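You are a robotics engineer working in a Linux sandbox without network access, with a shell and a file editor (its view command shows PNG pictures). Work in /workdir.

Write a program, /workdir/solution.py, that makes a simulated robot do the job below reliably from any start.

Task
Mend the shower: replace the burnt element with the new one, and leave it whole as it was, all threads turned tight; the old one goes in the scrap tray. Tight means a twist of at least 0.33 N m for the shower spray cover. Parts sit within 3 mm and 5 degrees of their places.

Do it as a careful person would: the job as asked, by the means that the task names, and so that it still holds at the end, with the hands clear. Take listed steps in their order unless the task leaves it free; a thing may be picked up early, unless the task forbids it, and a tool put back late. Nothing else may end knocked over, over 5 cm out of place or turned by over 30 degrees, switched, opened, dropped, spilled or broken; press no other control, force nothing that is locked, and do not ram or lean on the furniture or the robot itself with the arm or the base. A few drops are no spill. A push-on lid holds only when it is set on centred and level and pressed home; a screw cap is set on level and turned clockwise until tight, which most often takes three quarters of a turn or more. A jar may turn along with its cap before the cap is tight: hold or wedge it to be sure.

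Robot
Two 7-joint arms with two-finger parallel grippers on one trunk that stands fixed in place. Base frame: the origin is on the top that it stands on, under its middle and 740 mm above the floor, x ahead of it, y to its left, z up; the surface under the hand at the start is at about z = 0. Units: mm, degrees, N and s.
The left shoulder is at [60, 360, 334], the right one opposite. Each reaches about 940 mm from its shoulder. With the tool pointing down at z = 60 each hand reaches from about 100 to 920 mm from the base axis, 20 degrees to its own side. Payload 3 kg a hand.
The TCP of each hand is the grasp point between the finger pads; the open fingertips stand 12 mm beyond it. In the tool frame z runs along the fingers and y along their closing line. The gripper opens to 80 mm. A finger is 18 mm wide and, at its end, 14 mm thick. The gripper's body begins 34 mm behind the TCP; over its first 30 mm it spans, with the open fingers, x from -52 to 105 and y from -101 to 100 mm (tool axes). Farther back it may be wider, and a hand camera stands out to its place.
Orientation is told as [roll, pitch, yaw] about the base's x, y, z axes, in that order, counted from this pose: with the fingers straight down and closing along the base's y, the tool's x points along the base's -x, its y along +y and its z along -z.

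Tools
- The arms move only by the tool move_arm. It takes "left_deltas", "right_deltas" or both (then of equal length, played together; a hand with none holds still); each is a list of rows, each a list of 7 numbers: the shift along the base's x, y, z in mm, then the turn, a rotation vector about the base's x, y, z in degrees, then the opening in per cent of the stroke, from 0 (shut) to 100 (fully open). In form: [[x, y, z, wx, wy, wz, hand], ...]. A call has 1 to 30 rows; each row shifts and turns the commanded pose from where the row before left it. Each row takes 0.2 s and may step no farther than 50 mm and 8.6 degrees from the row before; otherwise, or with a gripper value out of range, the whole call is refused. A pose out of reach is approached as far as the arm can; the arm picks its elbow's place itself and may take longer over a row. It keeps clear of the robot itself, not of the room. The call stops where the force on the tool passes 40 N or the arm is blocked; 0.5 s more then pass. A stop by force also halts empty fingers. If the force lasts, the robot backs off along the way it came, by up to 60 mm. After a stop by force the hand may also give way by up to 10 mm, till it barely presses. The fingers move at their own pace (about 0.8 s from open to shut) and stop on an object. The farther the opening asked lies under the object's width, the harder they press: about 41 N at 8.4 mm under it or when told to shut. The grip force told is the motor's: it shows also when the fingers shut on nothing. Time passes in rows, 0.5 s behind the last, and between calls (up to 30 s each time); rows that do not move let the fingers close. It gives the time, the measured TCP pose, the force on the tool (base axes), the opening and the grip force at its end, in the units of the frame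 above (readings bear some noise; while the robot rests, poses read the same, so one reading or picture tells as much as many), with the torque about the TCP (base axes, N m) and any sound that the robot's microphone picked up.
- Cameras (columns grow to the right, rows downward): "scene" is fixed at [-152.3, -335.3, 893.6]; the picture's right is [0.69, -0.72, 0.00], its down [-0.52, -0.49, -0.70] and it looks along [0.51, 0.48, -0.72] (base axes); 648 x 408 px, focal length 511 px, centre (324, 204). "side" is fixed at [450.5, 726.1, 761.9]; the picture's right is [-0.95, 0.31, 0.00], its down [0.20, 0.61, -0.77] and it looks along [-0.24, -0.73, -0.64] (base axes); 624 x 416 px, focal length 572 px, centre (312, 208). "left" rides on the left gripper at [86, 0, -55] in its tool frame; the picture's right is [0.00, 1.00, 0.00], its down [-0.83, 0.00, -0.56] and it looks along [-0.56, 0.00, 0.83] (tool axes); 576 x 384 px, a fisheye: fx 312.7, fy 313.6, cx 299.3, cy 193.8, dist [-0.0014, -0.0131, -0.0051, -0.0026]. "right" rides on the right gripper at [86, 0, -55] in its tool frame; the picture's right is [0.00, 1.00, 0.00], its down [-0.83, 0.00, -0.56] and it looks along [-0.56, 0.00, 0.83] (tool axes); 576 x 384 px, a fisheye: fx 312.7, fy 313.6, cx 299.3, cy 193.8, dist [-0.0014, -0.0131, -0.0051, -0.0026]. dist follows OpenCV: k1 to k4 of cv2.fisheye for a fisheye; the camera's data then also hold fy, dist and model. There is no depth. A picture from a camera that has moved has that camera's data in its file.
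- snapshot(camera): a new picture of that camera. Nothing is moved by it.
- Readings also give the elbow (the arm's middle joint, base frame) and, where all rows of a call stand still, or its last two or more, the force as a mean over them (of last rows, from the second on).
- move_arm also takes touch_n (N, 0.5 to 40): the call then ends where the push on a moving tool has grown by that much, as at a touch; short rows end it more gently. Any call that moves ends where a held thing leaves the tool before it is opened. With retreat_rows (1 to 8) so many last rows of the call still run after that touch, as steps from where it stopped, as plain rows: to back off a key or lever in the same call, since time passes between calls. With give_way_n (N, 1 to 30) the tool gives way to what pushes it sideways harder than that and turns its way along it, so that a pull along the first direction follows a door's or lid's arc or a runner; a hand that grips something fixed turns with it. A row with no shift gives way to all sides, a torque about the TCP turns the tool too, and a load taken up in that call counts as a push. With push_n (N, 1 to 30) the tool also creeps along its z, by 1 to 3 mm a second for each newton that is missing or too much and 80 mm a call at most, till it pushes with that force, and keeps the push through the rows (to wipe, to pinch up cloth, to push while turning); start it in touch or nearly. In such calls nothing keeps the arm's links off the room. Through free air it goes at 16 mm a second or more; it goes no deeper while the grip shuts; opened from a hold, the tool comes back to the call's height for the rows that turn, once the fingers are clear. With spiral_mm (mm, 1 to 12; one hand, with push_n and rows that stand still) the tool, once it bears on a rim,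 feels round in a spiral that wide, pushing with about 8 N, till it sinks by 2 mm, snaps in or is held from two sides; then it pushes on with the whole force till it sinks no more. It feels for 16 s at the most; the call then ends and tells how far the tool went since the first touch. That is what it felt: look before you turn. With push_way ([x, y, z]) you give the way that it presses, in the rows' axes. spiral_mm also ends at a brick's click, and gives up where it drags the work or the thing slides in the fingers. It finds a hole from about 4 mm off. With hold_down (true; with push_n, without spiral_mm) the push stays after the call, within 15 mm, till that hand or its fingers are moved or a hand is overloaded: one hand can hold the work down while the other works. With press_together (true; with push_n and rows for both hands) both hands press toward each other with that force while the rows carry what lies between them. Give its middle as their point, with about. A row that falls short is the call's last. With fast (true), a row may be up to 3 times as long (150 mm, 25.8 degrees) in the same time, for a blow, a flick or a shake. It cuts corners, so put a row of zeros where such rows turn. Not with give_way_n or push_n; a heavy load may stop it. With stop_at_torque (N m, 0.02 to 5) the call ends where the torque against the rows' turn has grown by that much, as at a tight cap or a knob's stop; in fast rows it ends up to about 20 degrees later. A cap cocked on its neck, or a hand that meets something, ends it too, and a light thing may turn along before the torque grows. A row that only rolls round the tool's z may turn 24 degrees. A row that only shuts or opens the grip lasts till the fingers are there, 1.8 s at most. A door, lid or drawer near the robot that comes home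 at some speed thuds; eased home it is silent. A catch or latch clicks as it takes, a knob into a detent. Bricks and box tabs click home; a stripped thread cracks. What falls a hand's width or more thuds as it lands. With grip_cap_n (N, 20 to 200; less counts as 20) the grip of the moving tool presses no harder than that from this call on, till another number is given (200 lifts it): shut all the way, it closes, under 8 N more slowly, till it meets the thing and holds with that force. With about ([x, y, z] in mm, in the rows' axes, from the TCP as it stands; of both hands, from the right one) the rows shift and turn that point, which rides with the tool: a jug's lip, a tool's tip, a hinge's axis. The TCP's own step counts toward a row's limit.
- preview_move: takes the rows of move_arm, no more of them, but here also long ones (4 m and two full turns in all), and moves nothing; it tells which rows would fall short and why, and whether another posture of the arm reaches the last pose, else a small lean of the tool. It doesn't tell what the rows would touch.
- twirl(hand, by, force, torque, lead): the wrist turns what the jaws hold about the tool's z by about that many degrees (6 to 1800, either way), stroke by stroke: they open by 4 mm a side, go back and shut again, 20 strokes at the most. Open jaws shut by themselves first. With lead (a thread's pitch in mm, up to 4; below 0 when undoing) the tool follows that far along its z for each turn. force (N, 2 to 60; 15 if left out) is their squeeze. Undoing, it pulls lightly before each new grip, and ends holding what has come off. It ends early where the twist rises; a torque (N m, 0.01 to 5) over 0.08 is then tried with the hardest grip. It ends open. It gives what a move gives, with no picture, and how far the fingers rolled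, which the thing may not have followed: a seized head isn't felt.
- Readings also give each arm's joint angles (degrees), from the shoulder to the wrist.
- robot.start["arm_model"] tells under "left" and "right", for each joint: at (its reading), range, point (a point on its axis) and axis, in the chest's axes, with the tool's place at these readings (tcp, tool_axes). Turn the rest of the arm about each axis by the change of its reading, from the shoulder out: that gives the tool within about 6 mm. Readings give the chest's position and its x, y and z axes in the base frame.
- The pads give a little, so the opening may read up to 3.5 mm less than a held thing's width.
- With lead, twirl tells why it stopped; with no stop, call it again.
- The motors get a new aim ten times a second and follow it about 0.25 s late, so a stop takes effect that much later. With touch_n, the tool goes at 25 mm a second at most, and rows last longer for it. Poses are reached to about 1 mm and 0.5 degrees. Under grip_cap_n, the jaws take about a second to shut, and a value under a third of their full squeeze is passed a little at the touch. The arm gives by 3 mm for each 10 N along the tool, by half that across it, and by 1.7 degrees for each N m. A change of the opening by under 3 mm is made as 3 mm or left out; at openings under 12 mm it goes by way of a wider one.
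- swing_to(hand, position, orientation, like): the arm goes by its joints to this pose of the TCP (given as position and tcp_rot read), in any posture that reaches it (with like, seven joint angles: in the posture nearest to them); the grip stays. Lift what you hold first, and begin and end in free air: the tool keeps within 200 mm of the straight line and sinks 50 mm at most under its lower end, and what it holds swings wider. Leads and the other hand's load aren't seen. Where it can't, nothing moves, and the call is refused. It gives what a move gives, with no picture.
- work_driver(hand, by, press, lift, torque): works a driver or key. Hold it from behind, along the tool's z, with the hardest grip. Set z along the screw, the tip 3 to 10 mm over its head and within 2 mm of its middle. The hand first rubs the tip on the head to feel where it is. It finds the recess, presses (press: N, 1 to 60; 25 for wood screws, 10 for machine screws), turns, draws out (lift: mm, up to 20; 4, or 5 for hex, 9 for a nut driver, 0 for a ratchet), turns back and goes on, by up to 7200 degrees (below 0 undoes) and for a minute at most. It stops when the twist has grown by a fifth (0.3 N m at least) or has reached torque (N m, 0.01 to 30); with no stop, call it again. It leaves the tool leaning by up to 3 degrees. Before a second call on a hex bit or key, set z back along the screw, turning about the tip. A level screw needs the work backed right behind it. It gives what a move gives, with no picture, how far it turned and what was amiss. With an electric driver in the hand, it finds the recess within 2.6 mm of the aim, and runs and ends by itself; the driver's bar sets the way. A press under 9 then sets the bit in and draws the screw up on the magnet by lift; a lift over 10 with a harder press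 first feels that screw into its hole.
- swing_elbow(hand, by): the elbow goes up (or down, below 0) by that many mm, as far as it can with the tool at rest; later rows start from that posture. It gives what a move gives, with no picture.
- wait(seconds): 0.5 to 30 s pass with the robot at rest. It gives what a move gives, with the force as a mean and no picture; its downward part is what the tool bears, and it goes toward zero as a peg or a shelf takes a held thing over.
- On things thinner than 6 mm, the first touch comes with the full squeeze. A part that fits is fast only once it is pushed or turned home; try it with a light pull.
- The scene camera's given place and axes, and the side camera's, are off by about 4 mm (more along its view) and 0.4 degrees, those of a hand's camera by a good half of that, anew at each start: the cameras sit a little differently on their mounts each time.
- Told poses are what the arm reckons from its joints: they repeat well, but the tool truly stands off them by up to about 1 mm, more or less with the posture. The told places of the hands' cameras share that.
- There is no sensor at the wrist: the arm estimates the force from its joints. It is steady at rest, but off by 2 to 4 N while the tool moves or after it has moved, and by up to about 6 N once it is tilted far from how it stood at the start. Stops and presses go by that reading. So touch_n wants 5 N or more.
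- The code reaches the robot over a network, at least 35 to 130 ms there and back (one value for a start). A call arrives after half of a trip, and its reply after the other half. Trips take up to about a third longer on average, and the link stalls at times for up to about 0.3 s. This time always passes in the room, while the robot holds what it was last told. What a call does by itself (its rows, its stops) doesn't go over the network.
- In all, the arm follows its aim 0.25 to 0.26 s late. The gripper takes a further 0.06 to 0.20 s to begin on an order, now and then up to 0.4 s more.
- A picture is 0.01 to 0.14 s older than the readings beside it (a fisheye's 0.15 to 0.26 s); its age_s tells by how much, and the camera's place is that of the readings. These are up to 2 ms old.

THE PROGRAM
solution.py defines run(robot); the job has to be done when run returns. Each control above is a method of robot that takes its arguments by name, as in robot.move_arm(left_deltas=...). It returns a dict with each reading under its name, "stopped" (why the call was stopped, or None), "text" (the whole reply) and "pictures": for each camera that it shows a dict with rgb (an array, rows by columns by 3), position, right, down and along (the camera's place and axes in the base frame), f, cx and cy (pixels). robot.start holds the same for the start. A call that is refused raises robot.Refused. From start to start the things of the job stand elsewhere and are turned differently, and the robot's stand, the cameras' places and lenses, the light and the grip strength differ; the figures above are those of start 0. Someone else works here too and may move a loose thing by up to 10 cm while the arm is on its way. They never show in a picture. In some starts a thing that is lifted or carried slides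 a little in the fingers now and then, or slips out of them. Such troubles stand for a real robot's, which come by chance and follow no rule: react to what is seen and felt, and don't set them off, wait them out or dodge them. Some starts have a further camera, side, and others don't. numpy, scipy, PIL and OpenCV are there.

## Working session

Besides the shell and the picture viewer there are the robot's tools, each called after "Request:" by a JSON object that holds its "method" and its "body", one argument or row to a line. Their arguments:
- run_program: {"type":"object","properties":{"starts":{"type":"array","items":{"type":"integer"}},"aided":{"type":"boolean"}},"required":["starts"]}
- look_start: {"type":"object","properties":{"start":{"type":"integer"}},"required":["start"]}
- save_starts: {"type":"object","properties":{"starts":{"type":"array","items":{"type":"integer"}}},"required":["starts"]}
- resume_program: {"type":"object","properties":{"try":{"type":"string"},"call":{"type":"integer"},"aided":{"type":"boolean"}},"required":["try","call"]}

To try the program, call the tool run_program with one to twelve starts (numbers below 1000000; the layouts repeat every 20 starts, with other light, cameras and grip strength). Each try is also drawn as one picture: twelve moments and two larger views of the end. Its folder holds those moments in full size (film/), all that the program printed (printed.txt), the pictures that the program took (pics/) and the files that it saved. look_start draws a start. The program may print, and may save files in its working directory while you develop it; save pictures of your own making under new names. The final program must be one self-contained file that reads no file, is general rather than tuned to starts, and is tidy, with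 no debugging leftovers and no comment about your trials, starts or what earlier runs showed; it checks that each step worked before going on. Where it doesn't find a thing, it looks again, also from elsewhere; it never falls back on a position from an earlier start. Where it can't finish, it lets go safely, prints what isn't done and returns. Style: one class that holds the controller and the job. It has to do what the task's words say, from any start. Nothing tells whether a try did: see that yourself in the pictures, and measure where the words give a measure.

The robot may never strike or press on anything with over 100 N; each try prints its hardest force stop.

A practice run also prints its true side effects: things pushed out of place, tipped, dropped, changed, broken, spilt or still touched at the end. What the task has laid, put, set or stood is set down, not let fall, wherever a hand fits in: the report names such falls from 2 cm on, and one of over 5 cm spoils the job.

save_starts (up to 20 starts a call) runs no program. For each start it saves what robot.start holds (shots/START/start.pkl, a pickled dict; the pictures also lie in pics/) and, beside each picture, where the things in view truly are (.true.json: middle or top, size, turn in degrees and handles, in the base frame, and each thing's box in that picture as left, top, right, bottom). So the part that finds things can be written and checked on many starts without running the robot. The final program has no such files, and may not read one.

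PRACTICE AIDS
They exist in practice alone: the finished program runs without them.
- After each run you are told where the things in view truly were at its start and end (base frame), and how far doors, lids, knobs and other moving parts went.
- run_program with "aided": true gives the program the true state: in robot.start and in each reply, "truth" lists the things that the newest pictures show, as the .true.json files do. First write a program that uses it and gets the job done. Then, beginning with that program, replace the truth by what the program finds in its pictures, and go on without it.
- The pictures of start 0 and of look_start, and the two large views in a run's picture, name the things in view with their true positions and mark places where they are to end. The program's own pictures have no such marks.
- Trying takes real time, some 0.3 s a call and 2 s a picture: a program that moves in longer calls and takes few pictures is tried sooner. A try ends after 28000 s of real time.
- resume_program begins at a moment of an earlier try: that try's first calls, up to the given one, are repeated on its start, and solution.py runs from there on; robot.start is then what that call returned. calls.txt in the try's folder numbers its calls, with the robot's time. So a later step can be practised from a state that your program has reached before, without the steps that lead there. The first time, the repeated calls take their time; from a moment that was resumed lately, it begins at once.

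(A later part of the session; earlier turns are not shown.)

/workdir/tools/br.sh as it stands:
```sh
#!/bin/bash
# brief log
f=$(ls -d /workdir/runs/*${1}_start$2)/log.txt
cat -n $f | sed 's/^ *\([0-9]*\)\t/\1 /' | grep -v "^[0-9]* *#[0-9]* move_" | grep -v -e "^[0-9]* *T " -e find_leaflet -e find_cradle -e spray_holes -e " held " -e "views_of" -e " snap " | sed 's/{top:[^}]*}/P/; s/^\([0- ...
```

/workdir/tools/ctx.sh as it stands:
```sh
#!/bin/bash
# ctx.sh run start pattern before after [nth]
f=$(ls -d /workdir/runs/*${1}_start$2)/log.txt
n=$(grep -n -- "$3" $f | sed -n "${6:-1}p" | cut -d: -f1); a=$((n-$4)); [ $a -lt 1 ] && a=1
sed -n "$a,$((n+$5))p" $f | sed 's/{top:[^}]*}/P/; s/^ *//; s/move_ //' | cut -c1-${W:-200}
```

```bash
cd /workdir; for r in "94 1" "81 1"; do set -- $r; echo "== $1"; W=170 tools/ctx.sh 035 $1 'left the tool' 9 2 $2 | grep -v "^T " | cut -c1-170; done; W=200 tools/br.sh 035 94 | awk '$1>341 && $1<412' | head -30; grep -n "put_back(chamber" -A6 runs/035_start88/log.txt | head -12 | cut -c1-140
```

```text
== 94
approach(left, [224.8 -49.9 125.7])
#153 l n7 touch_n=9 t223 [225.0,-48.5,126.7] [-0.1,0.2,-112.9] F[0.4,0.4,1.7] w47.1 g0.1 J[54,5,14,149,-3,26,-43] 
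approach -> True
#154 l n1  t224 [224.7,-49.5,125.5] [-0.1,0.2,-113.0] F[0.8,0.9,1.8] w47.1 g0.0 J[54,5,14,149,-3,26,-43] 
lift_off(burnt element)
hold_from_above(burnt element)
grip(left, 22, 25)
#155 l n3 grip_cap_n=25 t226 [225.1,-49.6,125.6] [-0.1,0.2,-112.9] F[1.21,0.61,1.99] w22.9 g24.3 J[54,5,14,149,-3,26,-43] 
grip -> True
#156 l n5  t228 [224.7,-50.2,152.3] [0.0,0.0,-113.3] F[-0.6,-0.4,0.4] w16.7 g0.0 J[54,1,14,148,-1,30,-45] {'stopped': 'stopped in row 5 (left hand): the held thing left t
held new element [128.0, -46.0, 12.0] t90
!! RuntimeError: the burnt element slipped out of the left hand
== 81
#211 snap left
find_pins(<view>, [318.7 -230.4 11.5], R(129;56,-70))
find_pair(<view>, <(384, 576)>, [318.7 -230.4 11.5], R(129;56,-70), 10) -> ([1.14 0.57], 79.40)
find_pins -> ([1.14 0.57], 79.40)
pins_in_place -> True
grip(left, 20, 30)
#212 l n3 grip_cap_n=30 t304 [308.6,-238.4,16.3] [-0.2,0.0,-141.2] F[0.15,0.17,0.85] w21.3 g30.3 J[56,46,11,102,-14,34,-65] 
grip -> True
#213 l n4  t305 [308.3,-238.0,43.4] [-0.1,0.0,-141.2] F[0.5,0.5,-1.1] w0.0 g21.4 J[57,42,11,103,-12,36,-66] {'stopped': 'stopped in row 4 (left hand): the held thing left
held new element [305.0, -241.0, 12.0] t90
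held burnt element [264.0, 186.0, 16.0] t90
342    !! RuntimeError: the burnt element slipped out of the left hand
343   withdraw()
349    #163 swing l n0 by=400 t239 [430.0,589.5,393.9] [0.2,0.0,-10.1] F[-0.5,1.4,1.4] w38.8 g0.0 J[-13,-23,-16,132,-7,70,-36] {'left hand out of reach,approached as far as the arm can': 'row 1'}
351   scrap_old_element()
352    feel_top()
353     over_shower(208.70, -10.10)
357     touch_down(left, 192.70, 104.70)
358      approach(left, [224.8 -49.9 195.7], step=3)
360      approach -> True
361      press(left, 186.70, 4.50)
369      press -> (-0.44, False)
370      approach(left, [224.8 -49.9 107.7], step=3)
373      approach -> False
374      press(left, 98.70, 4.50)
377      press -> (4.85, False)
379     touch_down -> 146.50
381    reach_round(burnt element)
382     over_shower(152.50, None)
385     approach(left, [224.8 -49.9 126.5])
387     approach -> True
389    lift_off(burnt element)
390     hold_from_above(burnt element)
391      grip(left, 22, 25)
393      grip -> True
396    put_down(left)
397     locate_tray(left)
401       #190 swing l n0 by=400 t282 [186.7,79.4,156.6] [0.1,21.9,-113.3] F[-1.0,0.5,0.5] w22.6 g23.5 J[45,-15,29,161,-10,48,-34] {'left hand out of reach,approached as far as the arm can': 'row 1'}
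408      find_board((<view>), red, (50, 60), 28) -> ([209.9 133.9], 0)
409     locate_tray -> <view>
410     lay_down(left, ([209.9 133.9 0.00]), 4)
673:    put_back(chamber)
674-      sits(chamber, False) -> False
675-      pick_part(chamber)
676-        locate_part(chamber)
677-          views_of(right, [559.6 -380.9 55.0], 150, slant=20)
678-            #281 move_ r n14  t392 [528.9,-328.0,139.4] [-0.1,1.9,143.5] F[0.1,1.0,0.7] w80.0 g0.0 J[7,6,-3,144,-2,28,-138] 
679-            #282 move_ r n1  t393 [533.9,-359.6,138.3] [-0.2,1.8,141.0] F[-0.9,0.5,0.9] w80.0 g0.0 J[4,7,-4,144,-1,28,-140] 
--
727:    put_back(chamber)
728-      sits(chamber, False) -> False
729-      pick_part(chamber)
730-        locate_part(chamber)
```

```bash
cd /workdir; ls; wc -l src/*.py; cat tools/build.sh; cat tools/ed.py
```

```text
exp
pics
runs
shots
solution.py
src
start0
tools
v
  193 src/a_geometry.py
  240 src/b_vision.py
  115 src/c_finders.py
  330 src/d_control.py
  676 src/e_job.py
 1554 total
#!/bin/bash
cd /workdir; cat src/[a-e]_*.py > solution.py
[ "$1" = dev ] && cat tools/devlog.py >> solution.py
python3 -c "import solution" && python3 -m pyflakes solution.py 2>/dev/null; rm -rf __pycache__; wc -l solution.py
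import glob
A,B,C,D,E=[glob.glob(f'/workdir/src/{c}_*.py')[0] for c in 'abcde']
def sub(f,a,b,n=1):
    s=open(f).read(); assert s.count(a)>=1,(f,a); assert n==0 or s.count(a)==n,(f,a,s.count(a)); open(f,'w').write(s.replace(a,b))
def between(f,a,b,new):
    s=open(f).read(); assert s.count(a)==1,(a,s.count(a)); i=s.index(a); j=s.index(b,i+1); open(f,'w').write(s[:i]+new+s[j:])
```

```bash
cd /workdir; cat src/d_control.py
```

```text
class ShowerRepair:
    """The controller of both arms, what is known of the table, and the job."""

    def __init__(self, robot):
        self.robot = robot
        self.reading = robot.start
        chest = np.array(robot.start["chest position"], float)
        self.shoulder = {hand: chest + robot.start["arm_model"][hand]["point"][1] for hand in SIDE}
        self.aim = {hand: self.pose(hand) for hand in SIDE}
        self.opening = dict.fromkeys(SIDE, 80)
        self.load = dict.fromkeys(SIDE)
        self.tint = {}
        self.mount = {hand: np.zeros(6) for hand in SIDE}
        self.solids = {hand: column(self.shoulder[hand] - [15, 0, 0], 100, 400) for hand in SIDE}
        self.solids["trunk"] = column(chest, 50, 900)
        self.overview = []
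        self.fitter = self.helper = None
        self.axis = self.top = None
        self.datum = 0
        self.places, self.turned = {}, {}
        self.fumbled = []
        self.retries = 0

    # Readings

    def pose(self, hand):
        rotation = Rotation.from_euler("xyz", self.reading[f"{hand}_tcp_rot"], degrees=True)
        return np.array(self.reading[f"{hand}_position"], float), rotation.as_matrix() @ DOWN

    def yaw(self, hand):
        return yaw_and_lean(self.pose(hand)[1])[0]

    def force(self, hand):
        return np.array(self.reading.get(f"{hand}_mean force", self.reading[f"{hand}_wrist_force"]), float)

    def width(self, hand):
        return self.reading[f"{hand}_gripper_width"]

    def last_joint(self, hand):
        return self.reading[f"{hand}_joint angles"][6]

    def look(self, hand):
        self.move(hand)
        picture = self.robot.snapshot(camera=hand)["pictures"][hand]
        if hand not in self.tint:
            self.tint[hand] = [np.median(tint[60:300, 40:-40]) for tint in tints(picture["rgb"])[1:]]
        view = dict(origin=np.array(picture["position"], float), dist=picture["dist"], hand=hand,
                    axes=np.array([picture[way] for way in ("right", "down", "along")], float),
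                    focal=np.array([picture["f"], picture["fy"]]),
                    centre=np.array([picture["cx"], picture["cy"]]) - 0.5,
                    **materials(picture["rgb"], self.tint[hand]))
        view = corrected(view, self.mount[hand])
        view["seen"] = past_the_hand(view, *self.pose(hand), self.width(hand))
        return view

    def unhidden(self, views, but=None):
        """The views less what the tall or pale things of the scene may fill."""
        return [without(view, self.things((but, "plate", "rest", "studs", "tray", *ELEMENTS))) for view in views]

    # What an arm can reach, and what it would touch

    def wrist(self, hand, position, axes):
        """The wrist's distance and bearing from the shoulder, and the last joint's angle with the elbow up."""
        flange = position - 207 * axes[:, 2] - self.shoulder[hand]
        outward = heading(bearing(flange))
        reach = np.linalg.norm(flange - 88 * unit(outward - (outward @ axes[:, 2]) * axes[:, 2]))
        roll = SIDE[hand] * (yaw_and_lean(axes)[0] - bearing(flange))
        return reach, bearing(flange), ROLL_MIDDLE + wrap(roll - ROLL_MIDDLE)

    def easy_yaw(self, hand, position):
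        """The yaw that leaves the last joint in the middle of its range."""
        return bearing(at(position, 0) - self.shoulder[hand]) + SIDE[hand] * ROLL_MIDDLE

    def strain(self, hand, position, axes):
        """Under 1 where the arm takes a pose with its elbow up; the less, the easier."""
        reach, _, roll = self.wrist(hand, position, axes)
        return max((300 - reach) / 65, (reach - 600) / 90, (abs(roll - ROLL_MIDDLE) - 90) / 60, 0)

    def things(self, but=()):
        return [solid for name, solid in self.solids.items() if name not in but]

    def things_round(self, centre, reach):
        """What stands close to an element; the tray counts as a pit if the element lies in it, else as filled."""
        solids = self.things(but=("tray", *ELEMENTS))
        if tray := self.solids.get("tray"):
            pit = dict(tray, half=tray["half"] + 30, rounding=tray["rounding"] + 30, wall=tray["wall"] + 30)
            solids.append(pit if covers(tray, centre) else dict(tray, wall=np.inf))
        return [solid for solid in solids if distance_to(solid, centre) < reach]

    def carried(self, hand, width=None):
        """Points on the fingers and on their load, in the tool's frame."""
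        fingers = finger_points(self.width(hand) if width is None else width)
        return np.concatenate([fingers, self.load[hand]["points"]]) if self.load[hand] else fingers

    def clearance(self, hand, poses, width=None, but=()):
        """For each pose, the room round the hand and its load, and the room under its body."""
        floor = [position[2] + (BODY_POINTS @ axes[2]).min() for position, axes in poses]
        points = np.concatenate([self.carried(hand, width), BODY_POINTS])
        return np.minimum(gaps(self.things(but), points, poses), floor)

    def waypoints(self, hand, start, goal, step=45):
        """Poses from start to goal on an arc round the shoulder, turning the way that the last joint allows."""
        (yaw, lean), (goal_yaw, goal_lean) = yaw_and_lean(start[1]), yaw_and_lean(goal[1])
        spin, shoulder = wrap(goal_yaw - yaw), self.shoulder[hand]
        if abs(spin) > 5:
            (_, way, roll), (_, goal_way, goal_roll) = self.wrist(hand, *start), self.wrist(hand, *goal)
            roll += 360 * round((self.last_joint(hand) - roll) / 360)
            spin += 360 * round((SIDE[hand] * (goal_roll - roll) + wrap(goal_way - way) - spin) / 360)
        first, last = (np.array([apart(p, shoulder), bearing(p - shoulder), p[2]]) for p in (start[0], goal[0]))
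        length = np.linalg.norm((last - first) * [1, np.radians(max(first[0], last[0])), 1])
        count = max(1, int(np.ceil(max(length / step, (abs(spin) + np.linalg.norm(goal_lean - lean)) / 8))))
        poses = []
        for share in np.linspace(0, 1, count + 1):
            radius, angle, height = first + share * (last - first)
            poses.append((at(shoulder + radius * heading(angle), height),
                          attitude(yaw + share * spin, lean + share * (goal_lean - lean))))
        return poses

    def rows(self, hand, poses):
        opening = float(self.opening[hand]) / 0.8
        return [[*(p1 - p0).tolist(), *Rotation.from_matrix(r1 @ r0.T).as_rotvec(degrees=True).tolist(), opening]
                for (p0, r0), (p1, r1) in zip(poses, poses[1:])]

    def route(self, hand, goal):
        """The poses between a straight rise and a straight fall to goal: over all loose things, but no higher."""
        start = self.pose(hand)
        positions, axes = zip(*self.waypoints(hand, start, goal, STRIDE))
        lowest = LOOSE_TOP + self.carried(hand)[:, 2].max() if apart(start[0], goal[0]) > 30 else 0
        heights = np.maximum(np.array(positions)[:, 2], lowest)
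        for _ in range(22):
            poses = [(at(position, height), turned) for position, height, turned in zip(positions, heights, axes)]
            tight = self.clearance(hand, poses, but=(*SIDE, "trunk")) < 14
            if not tight.any():
                break
            heights += 15 * tight
        needed = np.where(heights > np.array(positions)[:, 2], heights, 0)
        heights = np.maximum(heights, ndimage.maximum_filter1d(needed, 3))
        heights = np.minimum(np.maximum.accumulate(heights), np.maximum.accumulate(heights[::-1])[::-1])
        index = np.arange(len(heights))
        heights = (heights - STRIDE * np.abs(index[:, None] - index)).max(1)
        return [(at(position, height), turned) for position, height, turned in zip(positions, heights, axes)]

    def in_reach(self, hand, goal, *further):
        across = self.route(hand, goal)
        across = [across[i] for i in np.linspace(0, len(across) - 1, min(len(across), 22)).round().astype(int)]
        rows = self.rows(hand, [self.pose(hand), *across, goal, *further])
        try:
            return "every row is in reach" in self.robot.preview_move(**{f"{hand}_deltas": rows})["text"]
        except self.robot.Refused:
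            return False

    # Moving

    def play(self, hand, poses, **options):
        """Take the aim through these poses; tells whether the move ran to its end."""
        for first in range(0, len(poses) - 1, 30):
            stretch = poses[first:first + 31]
            self.reading = self.robot.move_arm(**{f"{hand}_deltas": self.rows(hand, stretch)}, **options)
            ended = not self.reading["stopped"] and "out of reach" not in self.reading["text"]
            self.aim[hand] = stretch[-1] if ended else self.pose(hand)
            self.check_loads()
            if not ended:
                return False
        return True

    def move(self, hand, position=None, axes=None, opening=None, step=45, rest=0, **options):
        start = self.aim[hand]
        goal = start[0] if position is None else position, start[1] if axes is None else axes
        self.opening[hand] = self.opening[hand] if opening is None else opening
        return self.play(hand, self.waypoints(hand, start, goal, step) + [goal] * rest, **options)

    def shift(self, hand, by, **options):
        return self.move(hand, self.aim[hand][0] + by, **options)

    def back_off(self, hand, by, **options):
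        return self.shift(hand, -by * self.aim[hand][1][:, 2], **options)

    def roll(self, hand, by, rise=0, **options):
        """Turn the tool about the vertical; gives how far it turned."""
        (position, axes), before = self.aim[hand], self.last_joint(hand)
        shares = np.linspace(0, 1, int(abs(by) / 22) + 2)
        poses = [(position + share * rise * UP, turn(share * by * UP) @ axes) for share in shares]
        return by if self.play(hand, poses, **options) else SIDE[hand] * (self.last_joint(hand) - before)

    def settle(self, hand, tip=(0, 0, 0)):
        """In free air, take out what a point of the tool stands off its aim."""
        goal = self.aim[hand]
        for _ in range(3):
            position, axes = self.pose(hand)
            miss = goal[0] - position + (goal[1] - axes) @ tip
            if np.linalg.norm(miss * [1, 1, 0.5]) < 0.5:
                break
            self.shift(hand, 0.7 * miss)
        self.aim[hand] = goal

    def raise_elbow(self, hand):
        """Swing the elbow back over the line from shoulder to wrist, from which it strays as the arm moves."""
        aside = heading(self.wrist(hand, *self.pose(hand))[1] + 90)
        if abs((self.reading[f"{hand}_elbow"] - self.shoulder[hand]) @ aside) > 60:
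            self.reading = self.robot.swing_elbow(hand=hand, by=400)
            self.check_loads()

    def travel(self, hand, goal):
        self.raise_elbow(hand)
        start, across = self.pose(hand), self.route(hand, goal)
        self.aim[hand] = start
        stretches = [across[first:first + 15] for first in range(0, len(across) - 1, 14)]
        for leg in (self.waypoints(hand, start, across[0]), *stretches, self.waypoints(hand, across[-1], goal)):
            if np.allclose(leg[0][0], leg[-1][0], atol=0.3) and np.allclose(leg[0][1], leg[-1][1], atol=0.004):
                continue
            if not self.play(hand, leg):
                raise RuntimeError(f"the {hand} hand was stopped on its way")
            self.raise_elbow(hand)
        self.aim[hand] = goal

    def go_to_first(self, hand, goals, needed=True):
        """Travel to the first of these poses that is in reach; gives that pose."""
        self.raise_elbow(hand)
        for goal in goals[:30]:
            if self.in_reach(hand, goal):
                self.travel(hand, goal)
                return goal
        if needed:
            raise RuntimeError(f"the {hand} hand can't get where it is needed")
        return None

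    def stand_by(self, hand):
        """Wait high up on the hand's own side; a hand that is hemmed in by the other arm edges away first."""
        place, position = self.shoulder[hand] + [370, SIDE[hand] * 230, 60], self.pose(hand)[0]
        poses = [(place + rise * UP, attitude(SIDE[hand] * yaw)) for yaw in (-10, 50, -70) for rise in (0, -120)]
        if apart(place, position) > 20 and not self.go_to_first(hand, poses, needed=False):
            self.shift(hand, 40 * heading(bearing(position - self.shoulder[OTHER[hand]])), touch_n=9)
            self.go_to_first(hand, poses)

    def views_of(self, hand, target, distance, slant=0, yaws=None):
        """A view of target from about that far and that many degrees off the vertical, facing one of these ways.

        It comes in a list, which is empty if the hand can't get there. The other hand makes way.
        """
        self.stand_by(OTHER[hand])
        yaws = [self.yaw(hand)] if yaws is None else yaws
        poses, costs = [], []
        for farther, turned, off in itertools.product((1, 1.15, 1.35, 1.6, 2), range(-180, 180, 20), (12, 22, 0)):
            yaw, pitch = yaws[0] + turned, CAMERA_SLANT - slant - off
            axes = attitude(yaw, pitch * heading(yaw + 90))
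            position = target + farther * distance * slanted(yaw + 180, 90 - slant) - axes @ CAMERA
            strain = self.strain(hand, position, axes)
            if strain < 1:
                poses.append((position, axes))
                costs.append(2 * farther + np.abs(wrap(yaw - np.array(yaws))).min() / 60 + abs(off - 12) / 25 + strain)
        clear = self.clearance(hand, poses) > 18 if poses else []
        there = self.go_to_first(hand, [poses[i] for i in np.argsort(costs) if clear[i]], needed=False)
        return [self.look(hand)] if there else []

    # Gripping and pressing

    def grip(self, hand, width, strength):
        """Shut the jaws; tells whether they hold something of this width."""
        self.move(hand, opening=0, rest=2, grip_cap_n=strength)
        return abs(self.width(hand) - width) < 3.5

    def note_load(self, hand, name, centre, axis):
        """Note how a part lies in the tool's frame, and the yaw at which it would be turned as at the start."""
        part = PARTS[name]
        points = cylinder(centre, axis, footprint(part), part["height"]) if "rings" in part else element_points(centre, axis)
        self.solids.pop(name, None)
        self.load[hand] = dict(name=name, centre=centre, axis=axis, points=points, width=self.width(hand),
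                               yaw=self.yaw(hand) - self.turned.get(name, 0))

    def let_go(self, hand, opening):
        if load := self.load[hand]:
            self.turned[load["name"]] = self.yaw(hand) - load["yaw"]
        self.load[hand] = None
        self.move(hand, opening=min(opening, 80), rest=1)

    def check_loads(self):
        for hand, load in self.load.items():
            if load and abs(self.width(hand) - load["width"]) > 4:
                self.load[hand] = None
                self.places[load["name"]] = self.pose(hand)[0][:2]
                if apart(self.pose(hand)[0], self.axis) < 100:
                    self.note_shower(180, sure=False)
                raise RuntimeError(f"the {load['name']} slipped out of the {hand} hand")

    def approach(self, hand, position, step=4):
        """Go on slowly, ready to stop at a touch; tells whether the way was free."""
        return any(self.move(hand, position, step=step, touch_n=9) for _ in range(2))

    def press(self, hand, lowest, limit):
        """Go down in small steps, yielding sideways, to this push or to a snap; gives the push and if it snapped."""
        self.move(hand, rest=2)
        idle, push = self.force(hand), np.zeros(3)
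        while push[2] < limit and self.pose(hand)[0][2] > lowest and self.aim[hand][0][2] > lowest - 15:
            ended = self.shift(hand, at(0.15 * push[:2] * (push[2] > 3), -1.5), rest=2)
            push = self.force(hand) - idle
            snapped = "snap" in str(self.reading.get("heard"))
            if snapped or not ended:
                return limit, snapped
        return push[2], False

    def relax(self, hand):
        """Take the push off by aiming at where the hand is."""
        self.move(hand, self.pose(hand)[0])

    def touch_down(self, hand, *heights):
        """Lower the tool to a light touch that is expected at one of these heights; gives its height, or None."""
        for height in heights:
            if self.aim[hand][0][2] > height + 4:
                self.approach(hand, at(self.aim[hand][0], height + 3), step=3)
            if self.press(hand, height - 6, 4.5)[0] >= 4.5:
                touched = self.pose(hand)[0][2]
                self.relax(hand)
                return touched
        return None

    def set_down(self, hand, poses, opening):
        """At the first of these poses that is in reach, lower the load till it touches, and let go."""
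        load = self.load[hand]
        above, axes = self.go_to_first(hand, [(position + 25 * UP, axes) for position, axes in poses])
        height = above[2] - 25
        touched = self.touch_down(hand, height, height - 8)
        place = self.pose(hand)[0] + axes @ load["centre"]
        if touched is None or touched > height + 15:
            self.solids[f"obstacle {len(self.solids)}"] = column(place, 30, 30)
            raise RuntimeError(f"the {load['name']} did not meet the place meant for it")
        self.let_go(hand, opening)
        self.note_place(load["name"], place)
        self.back_off(hand, 30, step=10)
```

```bash
cd /workdir; sed -n 1,330p src/e_job.py
```

```text
    # Getting to know the table

    def survey(self):
        """Look down with both hands till the shower is found; the arm farther from it becomes the fitter."""
        for x, y, z in ((220, 175, 440), (330, 260, 500), (200, 300, 480)):
            for hand in sorted(SIDE, key=lambda hand: SIDE[hand] * self.pose(hand)[0][1]):
                axes = attitude(0, (0, 28, 0))
                self.opening[hand] = 0
                self.travel(hand, (np.array([x, SIDE[hand] * y, z]) - axes @ CAMERA, axes))
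            self.overview += [self.look(hand) for hand in SIDE]
            self.axis = find_shower(self.overview)
            if self.axis is not None:
                break
        else:
            raise RuntimeError("the shower was not found")
        self.helper, self.fitter = sorted(SIDE, key=lambda h: apart(self.axis, self.shoulder[h]) - 20 * SIDE[h])
        self.note_shower(PARTS["cover"]["top"], sure=False)

    def note_shower(self, top, sure=True):
        """Note how high the shower stands; a height that isn't sure is felt before it is relied on."""
        self.top = top if sure else None
        shoulder = top - 17 if top > PARTS["cover"]["top"] - 5 else RIM_TOP
        self.solids.update(body=column(self.axis, 51, shoulder), stack=column(self.axis, 30, top))

    def note_surroundings(self):
        if leaflet := find_leaflet(self.overview):
            self.solids["leaflet"] = leaflet
        self.solids.update(find_cradle(self.overview, self.axis))
        views = self.unhidden(self.overview)
        self.note_tray(views)
        if rest := find_board(views, "wood", (25, 50), BOARD_TOP, [self.solids["plate"]]):
            self.solids.update(rest=block(*rest, (25, 50), BOARD_TOP), studs=block(*rest, (9, 42), BOARD_TOP + 7))
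        for place in loose_things(views, "pale", 13, 14, count=1):
            self.note_place("new element", place)

    def note_tray(self, views):
        if tray := find_board(views, "red", (50, 60), 28):
            self.places["tray"], self.solids["tray"] = tray[0], block(*tray, (50, 60), 30, rounding=10, wall=4)
        return tray is not None

    def note_place(self, name, place):
        part = PARTS[name]
        self.places[name] = place[:2]
        self.solids[name] = column(place, footprint(part), part["height"] if "rings" in part else 30)

    def calibrate(self, hand):
        """See the cover's holes from several sides: gives the camera's true mount and the shower's axis."""
        top = at(self.axis, PARTS["cover"]["top"])
        sightings = [(view, spray_holes(view, top)) for view in self.overview if view["hand"] == hand]
        close = 0
        for turned in (-110, 0, 110, 55, -55, -140, 140):
            yaw = self.easy_yaw(hand, top) + SIDE[hand] * turned
            for view in self.views_of(hand, top, 135, slant=30, yaws=[yaw]):
                sightings.append((view, spray_holes(view, top)))
                close += sightings[-1][1] is not None
            if close >= 3:
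                error, axis, worst = fit_mount([pair for pair in sightings if pair[1] is not None], top[2])
                if worst < 6:
                    break
        else:
            raise RuntimeError("the cover's holes could not be measured")
        self.mount[hand], self.axis = self.mount[hand] + error, axis
        self.overview = [corrected(view, error) if view["hand"] == hand else view for view in self.overview]
        self.note_shower(top[2], sure=False)

    def prepare(self):
        self.survey()
        self.note_surroundings()
        for hand in (self.helper, self.fitter):
            self.calibrate(hand)
        self.note_surroundings()
        excess = self.shower_top() - PARTS["cover"]["top"]
        if abs(excess) > 3:
            raise RuntimeError("the cover was not felt where it was seen")
        self.datum += excess
        self.note_shower(PARTS["cover"]["top"])

    # Finding loose things again, for they may have been moved

    def search_views(self, hand, name):
        """Views from over where a thing was last known to be, then from over the rest of the table."""
        near = [(at(self.places[name], 0), distance) for distance in (240, 330)] if name in self.places else []
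        wide = [(at(self.axis + offset, 0), 400) for offset in ((-40, -170), (-40, 170), (130, -300), (130, 300))]
        for target, distance in near + wide:
            yield from self.unhidden(self.views_of(hand, target, distance), name)

    def guesses(self, hand, name, radius, height):
        if name in self.places:
            yield self.places[name]
        for view in self.search_views(hand, name):
            yield from loose_things([view], PARTS[name]["look"], radius, height)

    def locate_part(self, name):
        """Where a round part stands on the table."""
        hand, part = self.fitter, PARTS[name]
        for guess in self.guesses(hand, name, part["rings"][-2][1], 0.7 * part["height"]):
            for view in self.unhidden(self.views_of(hand, at(guess, part["height"]), 150, slant=20), name):
                place = find_standing(view, part, guess)
                if place is not None:
                    self.note_place(name, place)
                    return place
        raise RuntimeError(f"the {name} was not found standing")

    def lying_at(self, place):
        """The middle of an element that lies at this place in plan, on whatever is there."""
        floors = [floor for name, floor in (("plate", BOARD_TOP), ("rest", BOARD_TOP), ("tray", TRAY_FLOOR))
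                  if name in self.solids and covers(self.solids[name], at(place, 0), 8)]
        return at(place, max(floors, default=0) + ELEMENT_RADIUS)

    def locate_element(self, hand, name):
        """The middle of an element's body and the way its pins point, seen from above and from the side."""
        look, boards = PARTS[name]["look"], [self.solids[board] for board in ("plate", "rest") if board in self.solids]
        for guess in self.guesses(hand, name, 13, 14):
            views = self.unhidden(self.views_of(hand, self.lying_at(guess), 200))
            if found := views and find_lying(views, look, self.lying_at(guess), boards, reach=100):
                if "tray" in self.places and apart(found[0], self.places["tray"]) < 180:
                    self.locate_tray(hand)
                sides = [bearing(found[1]) + 90, bearing(found[1]) - 90]
                views += self.unhidden(self.views_of(hand, found[0], 170, slant=25, yaws=sides))
                if (found := find_lying(views, look, self.lying_at(found[0]), boards)) and found[2] > 0.3:
                    self.note_place(name, found[0])
                    return found[:2]
        raise RuntimeError(f"the {name} was not found")

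    def locate_tray(self, hand):
        """Find the scrap tray; gives the view that shows it."""
        for view in self.search_views(hand, "tray"):
            if self.note_tray([view]):
                return view
        raise RuntimeError("the scrap tray was not found")

    def free_places(self, near, size, *hands):
        """Places that are bare to this radius and within reach of these hands; roomy ones close to near come first."""
        grid = plan_grid(*WORK_AREA, 10)
        bare = ring_mean(in_any(self.overview, "table", raised(grid, 0)), 10, 0, size)[::2, ::2] > 0.93
        places = raised(grid[::2, ::2][bare], 1)
        places = places[(places[:, 0] > 100) & (abs(places[:, 1]) < 560)]
        wanted = {"new element": 185, "left": 230, "right": 230}
        crowding = [wanted.get(name, 135) - distance_to(solid, places) for name, solid in self.solids.items()]
        unhandy = np.max([abs(np.linalg.norm(places[:, :2] - self.shoulder[hand][:2], axis=1) - 540) - 130
                          for hand in hands], 0)
        costs = np.linalg.norm(places - at(near, 1), axis=1) + 4 * np.max(crowding, 0).clip(0) + 12 * unhandy.clip(0)
        return [places[i] for i in np.argsort(costs) if unhandy[i] < 70]

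    # Working on the shower

    def grip_height(self, name, on_table=False):
        part = PARTS[name]
        return (part["height"] if on_table else part["top"] + self.datum) - part["depth"]

    def hold_from_above(self, name):
        """Shut the fitter's jaws on the top of a part."""
        hand, part = self.fitter, PARTS[name]
        if not self.grip(hand, part["width"], part["grip"]):
            raise RuntimeError(f"the {name} was not gripped")
        length = part["height"] if "rings" in part else ELEMENT_BODY
        self.note_load(hand, name, (length / 2 - part["depth"]) * UP, UP)

    def over_shower(self, height, yaw=None, tip=UP):
        """Bring the fitter's tool onto the shower's axis, leant so that this point of it is on the axis too."""
        hand = self.fitter
        middle = self.easy_yaw(hand, self.axis)
        yaw = middle if yaw is None else middle + np.clip(wrap(yaw - middle), -ROLL_SPAN, ROLL_SPAN)
        self.travel(hand, (at(self.axis, height), attitude(yaw) @ turn(np.degrees(np.cross(unit(tip), UP)))))

    def feel_top(self, push=0):
        """Feel with the shut fingertips how high the shower stands, and press on it with this force."""
        hand, tool_over_top = self.fitter, FINGERTIP + self.datum
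        expected = self.solids["stack"]["top"] + tool_over_top
        self.over_shower(expected + 16, self.yaw(hand))
        self.move(hand, opening=0, grip_cap_n=20)
        touched = self.touch_down(hand, expected, SOCKET_TOP + tool_over_top)
        if touched is None:
            raise RuntimeError("the shower was not felt")
        if push:
            self.press(hand, touched - 5, push)
            touched = self.pose(hand)[0][2]
        self.move(hand, at(self.axis, touched + 16))
        self.note_shower(touched - tool_over_top)

    def shower_top(self):
        if self.top is None:
            self.feel_top()
        return self.top

    def excess(self, name):
        """How far a part in the shower stands over its right height; None if it isn't in the shower."""
        part = PARTS[name]
        return self.shower_top() - part["top"] if self.shower_top() > (part["top"] + part["below"]) / 2 else None

    def reach_round(self, name, yaw=None):
        """Bring the open jaws down round the part on top of the shower."""
        hand, height = self.fitter, self.grip_height(name) + self.excess(name)
        self.opening[hand] = min(80, PARTS[name]["width"] + 26)
        self.over_shower(height + 26, yaw)
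        self.note_shower(self.top, sure=False)
        if not self.approach(hand, at(self.axis, height)):
            raise RuntimeError(f"something is in the way of the {name}")
        self.settle(hand)

    def lift_off(self, name):
        """Grip the part that the jaws are round and draw it straight up, clear of what stays in the shower."""
        hand, part = self.fitter, PARTS[name]
        self.hold_from_above(name)
        clear = at(self.axis, part["below"] + self.grip_height(name, on_table=True) + 16)
        if not any(self.move(hand, clear, step=6) for _ in range(3)):
            self.let_go(hand, 80)
            raise RuntimeError(f"the {name} does not come off")
        self.note_shower(part["below"])

    def lower_in(self, name, tip, offset=(0, 0)):
        """Lower the held part till it touches; gives how far it then stands over its seat."""
        hand, seat = self.fitter, self.grip_height(name) + PARTS[name].get("thread", 0)
        if self.approach(hand, at(self.axis + offset, seat + 11), step=5):
            self.settle(hand, tip)
        touched = self.touch_down(hand, seat + 1)
        if touched is None:
            raise RuntimeError(f"the {name} met nothing in the shower")
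        return touched - seat

    def press_home(self, name):
        """Push the held part into its snap fit; tells whether it was heard to snap."""
        _, snapped = self.press(self.fitter, self.grip_height(name) - 6, PARTS[name]["push"])
        self.relax(self.fitter)
        return snapped

    def leave_in_shower(self, name, excess):
        part = PARTS[name]
        self.note_shower(part["top"] + part.get("thread", 0) + excess, sure=False)
        self.let_go(self.fitter, part["width"] + 26)

    def sits(self, name, snapped=False):
        """Whether a part is in its place. If its snap wasn't heard, it is pressed with the fingertips first."""
        part, excess = PARTS[name], self.excess(name)
        if excess is not None and excess < 3.5 and "push" in part and not snapped:
            self.feel_top(part["push"])
            excess = self.excess(name)
        return excess is not None and excess < part.get("thread", 0) + 2

    # The round parts

    def park(self, name):
        """Stand the held part on a free place of the table."""
        hand, height = self.fitter, self.grip_height(name, on_table=True)
        places = self.free_places(self.shoulder[hand] + [430, SIDE[hand] * 120, 0], 80, hand)
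        poses = [(at(place, height), attitude(self.easy_yaw(hand, place))) for place in places]
        self.set_down(hand, list(itertools.compress(poses, self.clearance(hand, poses, 80) > 15)), 80)

    def take_off(self, name):
        if self.excess(name) is not None:
            if "thread" in PARTS[name]:
                self.unscrew_cover()
            else:
                self.reach_round(name)
            self.lift_off(name)
            self.park(name)
        self.locate_part(name)

    def part_grips(self, name, place):
        """Two grips of a standing part, crosswise if there is room; the second suits its way back to the shower."""
        hand, options = self.fitter, []
        best = self.easy_yaw(hand, self.axis) + self.turned.get(name, 0)
        for turned, across in itertools.product(range(-180, 180, 15), (90, -90, 55, -55, 0)):
            poses = [(place, attitude(best + turned + across)), (place, attitude(best + turned))]
            strain = max(self.strain(hand, *pose) for pose in poses)
            if strain < 1.5:
                room = self.clearance(hand, poses, 80, but=[name]).min()
                options.append((abs(turned) / 40 + (90 - abs(across)) / 8 + 2 * max(0, 10 - room) + strain, poses))
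        for _, (first, second) in sorted(options, key=lambda option: option[0])[:12]:
            if self.in_reach(hand, (place + 28 * UP, first[1]), first):
                return first, second
        raise RuntimeError(f"the {name} is out of reach")

    def pick_part(self, name):
        """Take a part from the table; a first grip at right angles centres it between the fingers."""
        hand, part = self.fitter, PARTS[name]
        self.opening[hand] = 80
        place = at(self.locate_part(name), self.grip_height(name, on_table=True))
        first, second = self.part_grips(name, place)
        self.travel(hand, (place + 28 * UP, first[1]))
        self.solids.pop(name)
        if not self.approach(hand, place):
            raise RuntimeError(f"something is in the way of the {name}")
        for pose in (first, second):
            self.travel(hand, pose)
            self.settle(hand)
            seen = find_standing(self.look(hand), part, place, least=0.12)
            if seen is None or apart(seen, place) > 5:
                raise RuntimeError(f"the {name} is no longer where it was seen")
            if pose is first:
                self.grip(hand, part["width"], 20)
                self.let_go(hand, 80)
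        self.hold_from_above(name)

    def put_back(self, name):
        hand, part, snapped = self.fitter, PARTS[name], False
        length = self.grip_height(name, on_table=True)
        for _ in range(5):
            if self.sits(name, snapped):
                return
            if self.excess(name) is None:
                self.pick_part(name)
                self.over_shower(part["below"] + length + 10, self.load[hand]["yaw"])
            else:
                off_middle = wrap(self.yaw(hand) - self.easy_yaw(hand, self.axis))
                self.reach_round(name, self.yaw(hand) - np.copysign(90, off_middle))
                self.hold_from_above(name)
            excess = self.lower_in(name, length * UP)
            snapped = "push" in part and excess < 4 and self.press_home(name)
            self.leave_in_shower(name, 0 if snapped else excess)
        raise RuntimeError(f"the {name} does not go into its place")

    # The cover's thread

    def roll_room(self, way):
        """How far the fitter's wrist can turn anticlockwise (1) or clockwise (-1)."""
        return SIDE[self.fitter] * (ROLL_MIDDLE - self.last_joint(self.fitter)) + way * ROLL_SPAN

    def wind_back(self, way, rise):
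        """Open the jaws and set them for a stroke round the cover, which stands this far up its thread."""
        hand = self.fitter
        position = at(self.axis, self.grip_height("cover") + np.clip(rise, 0, PARTS["cover"]["thread"]))
        self.let_go(hand, 76)
        self.aim[hand] = self.pose(hand)
        self.move(hand, position, attitude(self.yaw(hand)), grip_cap_n=200)
        self.roll(hand, self.roll_room(-way))
        self.settle(hand)

    def stroke(self, way, rise, strength, most=np.inf):
```

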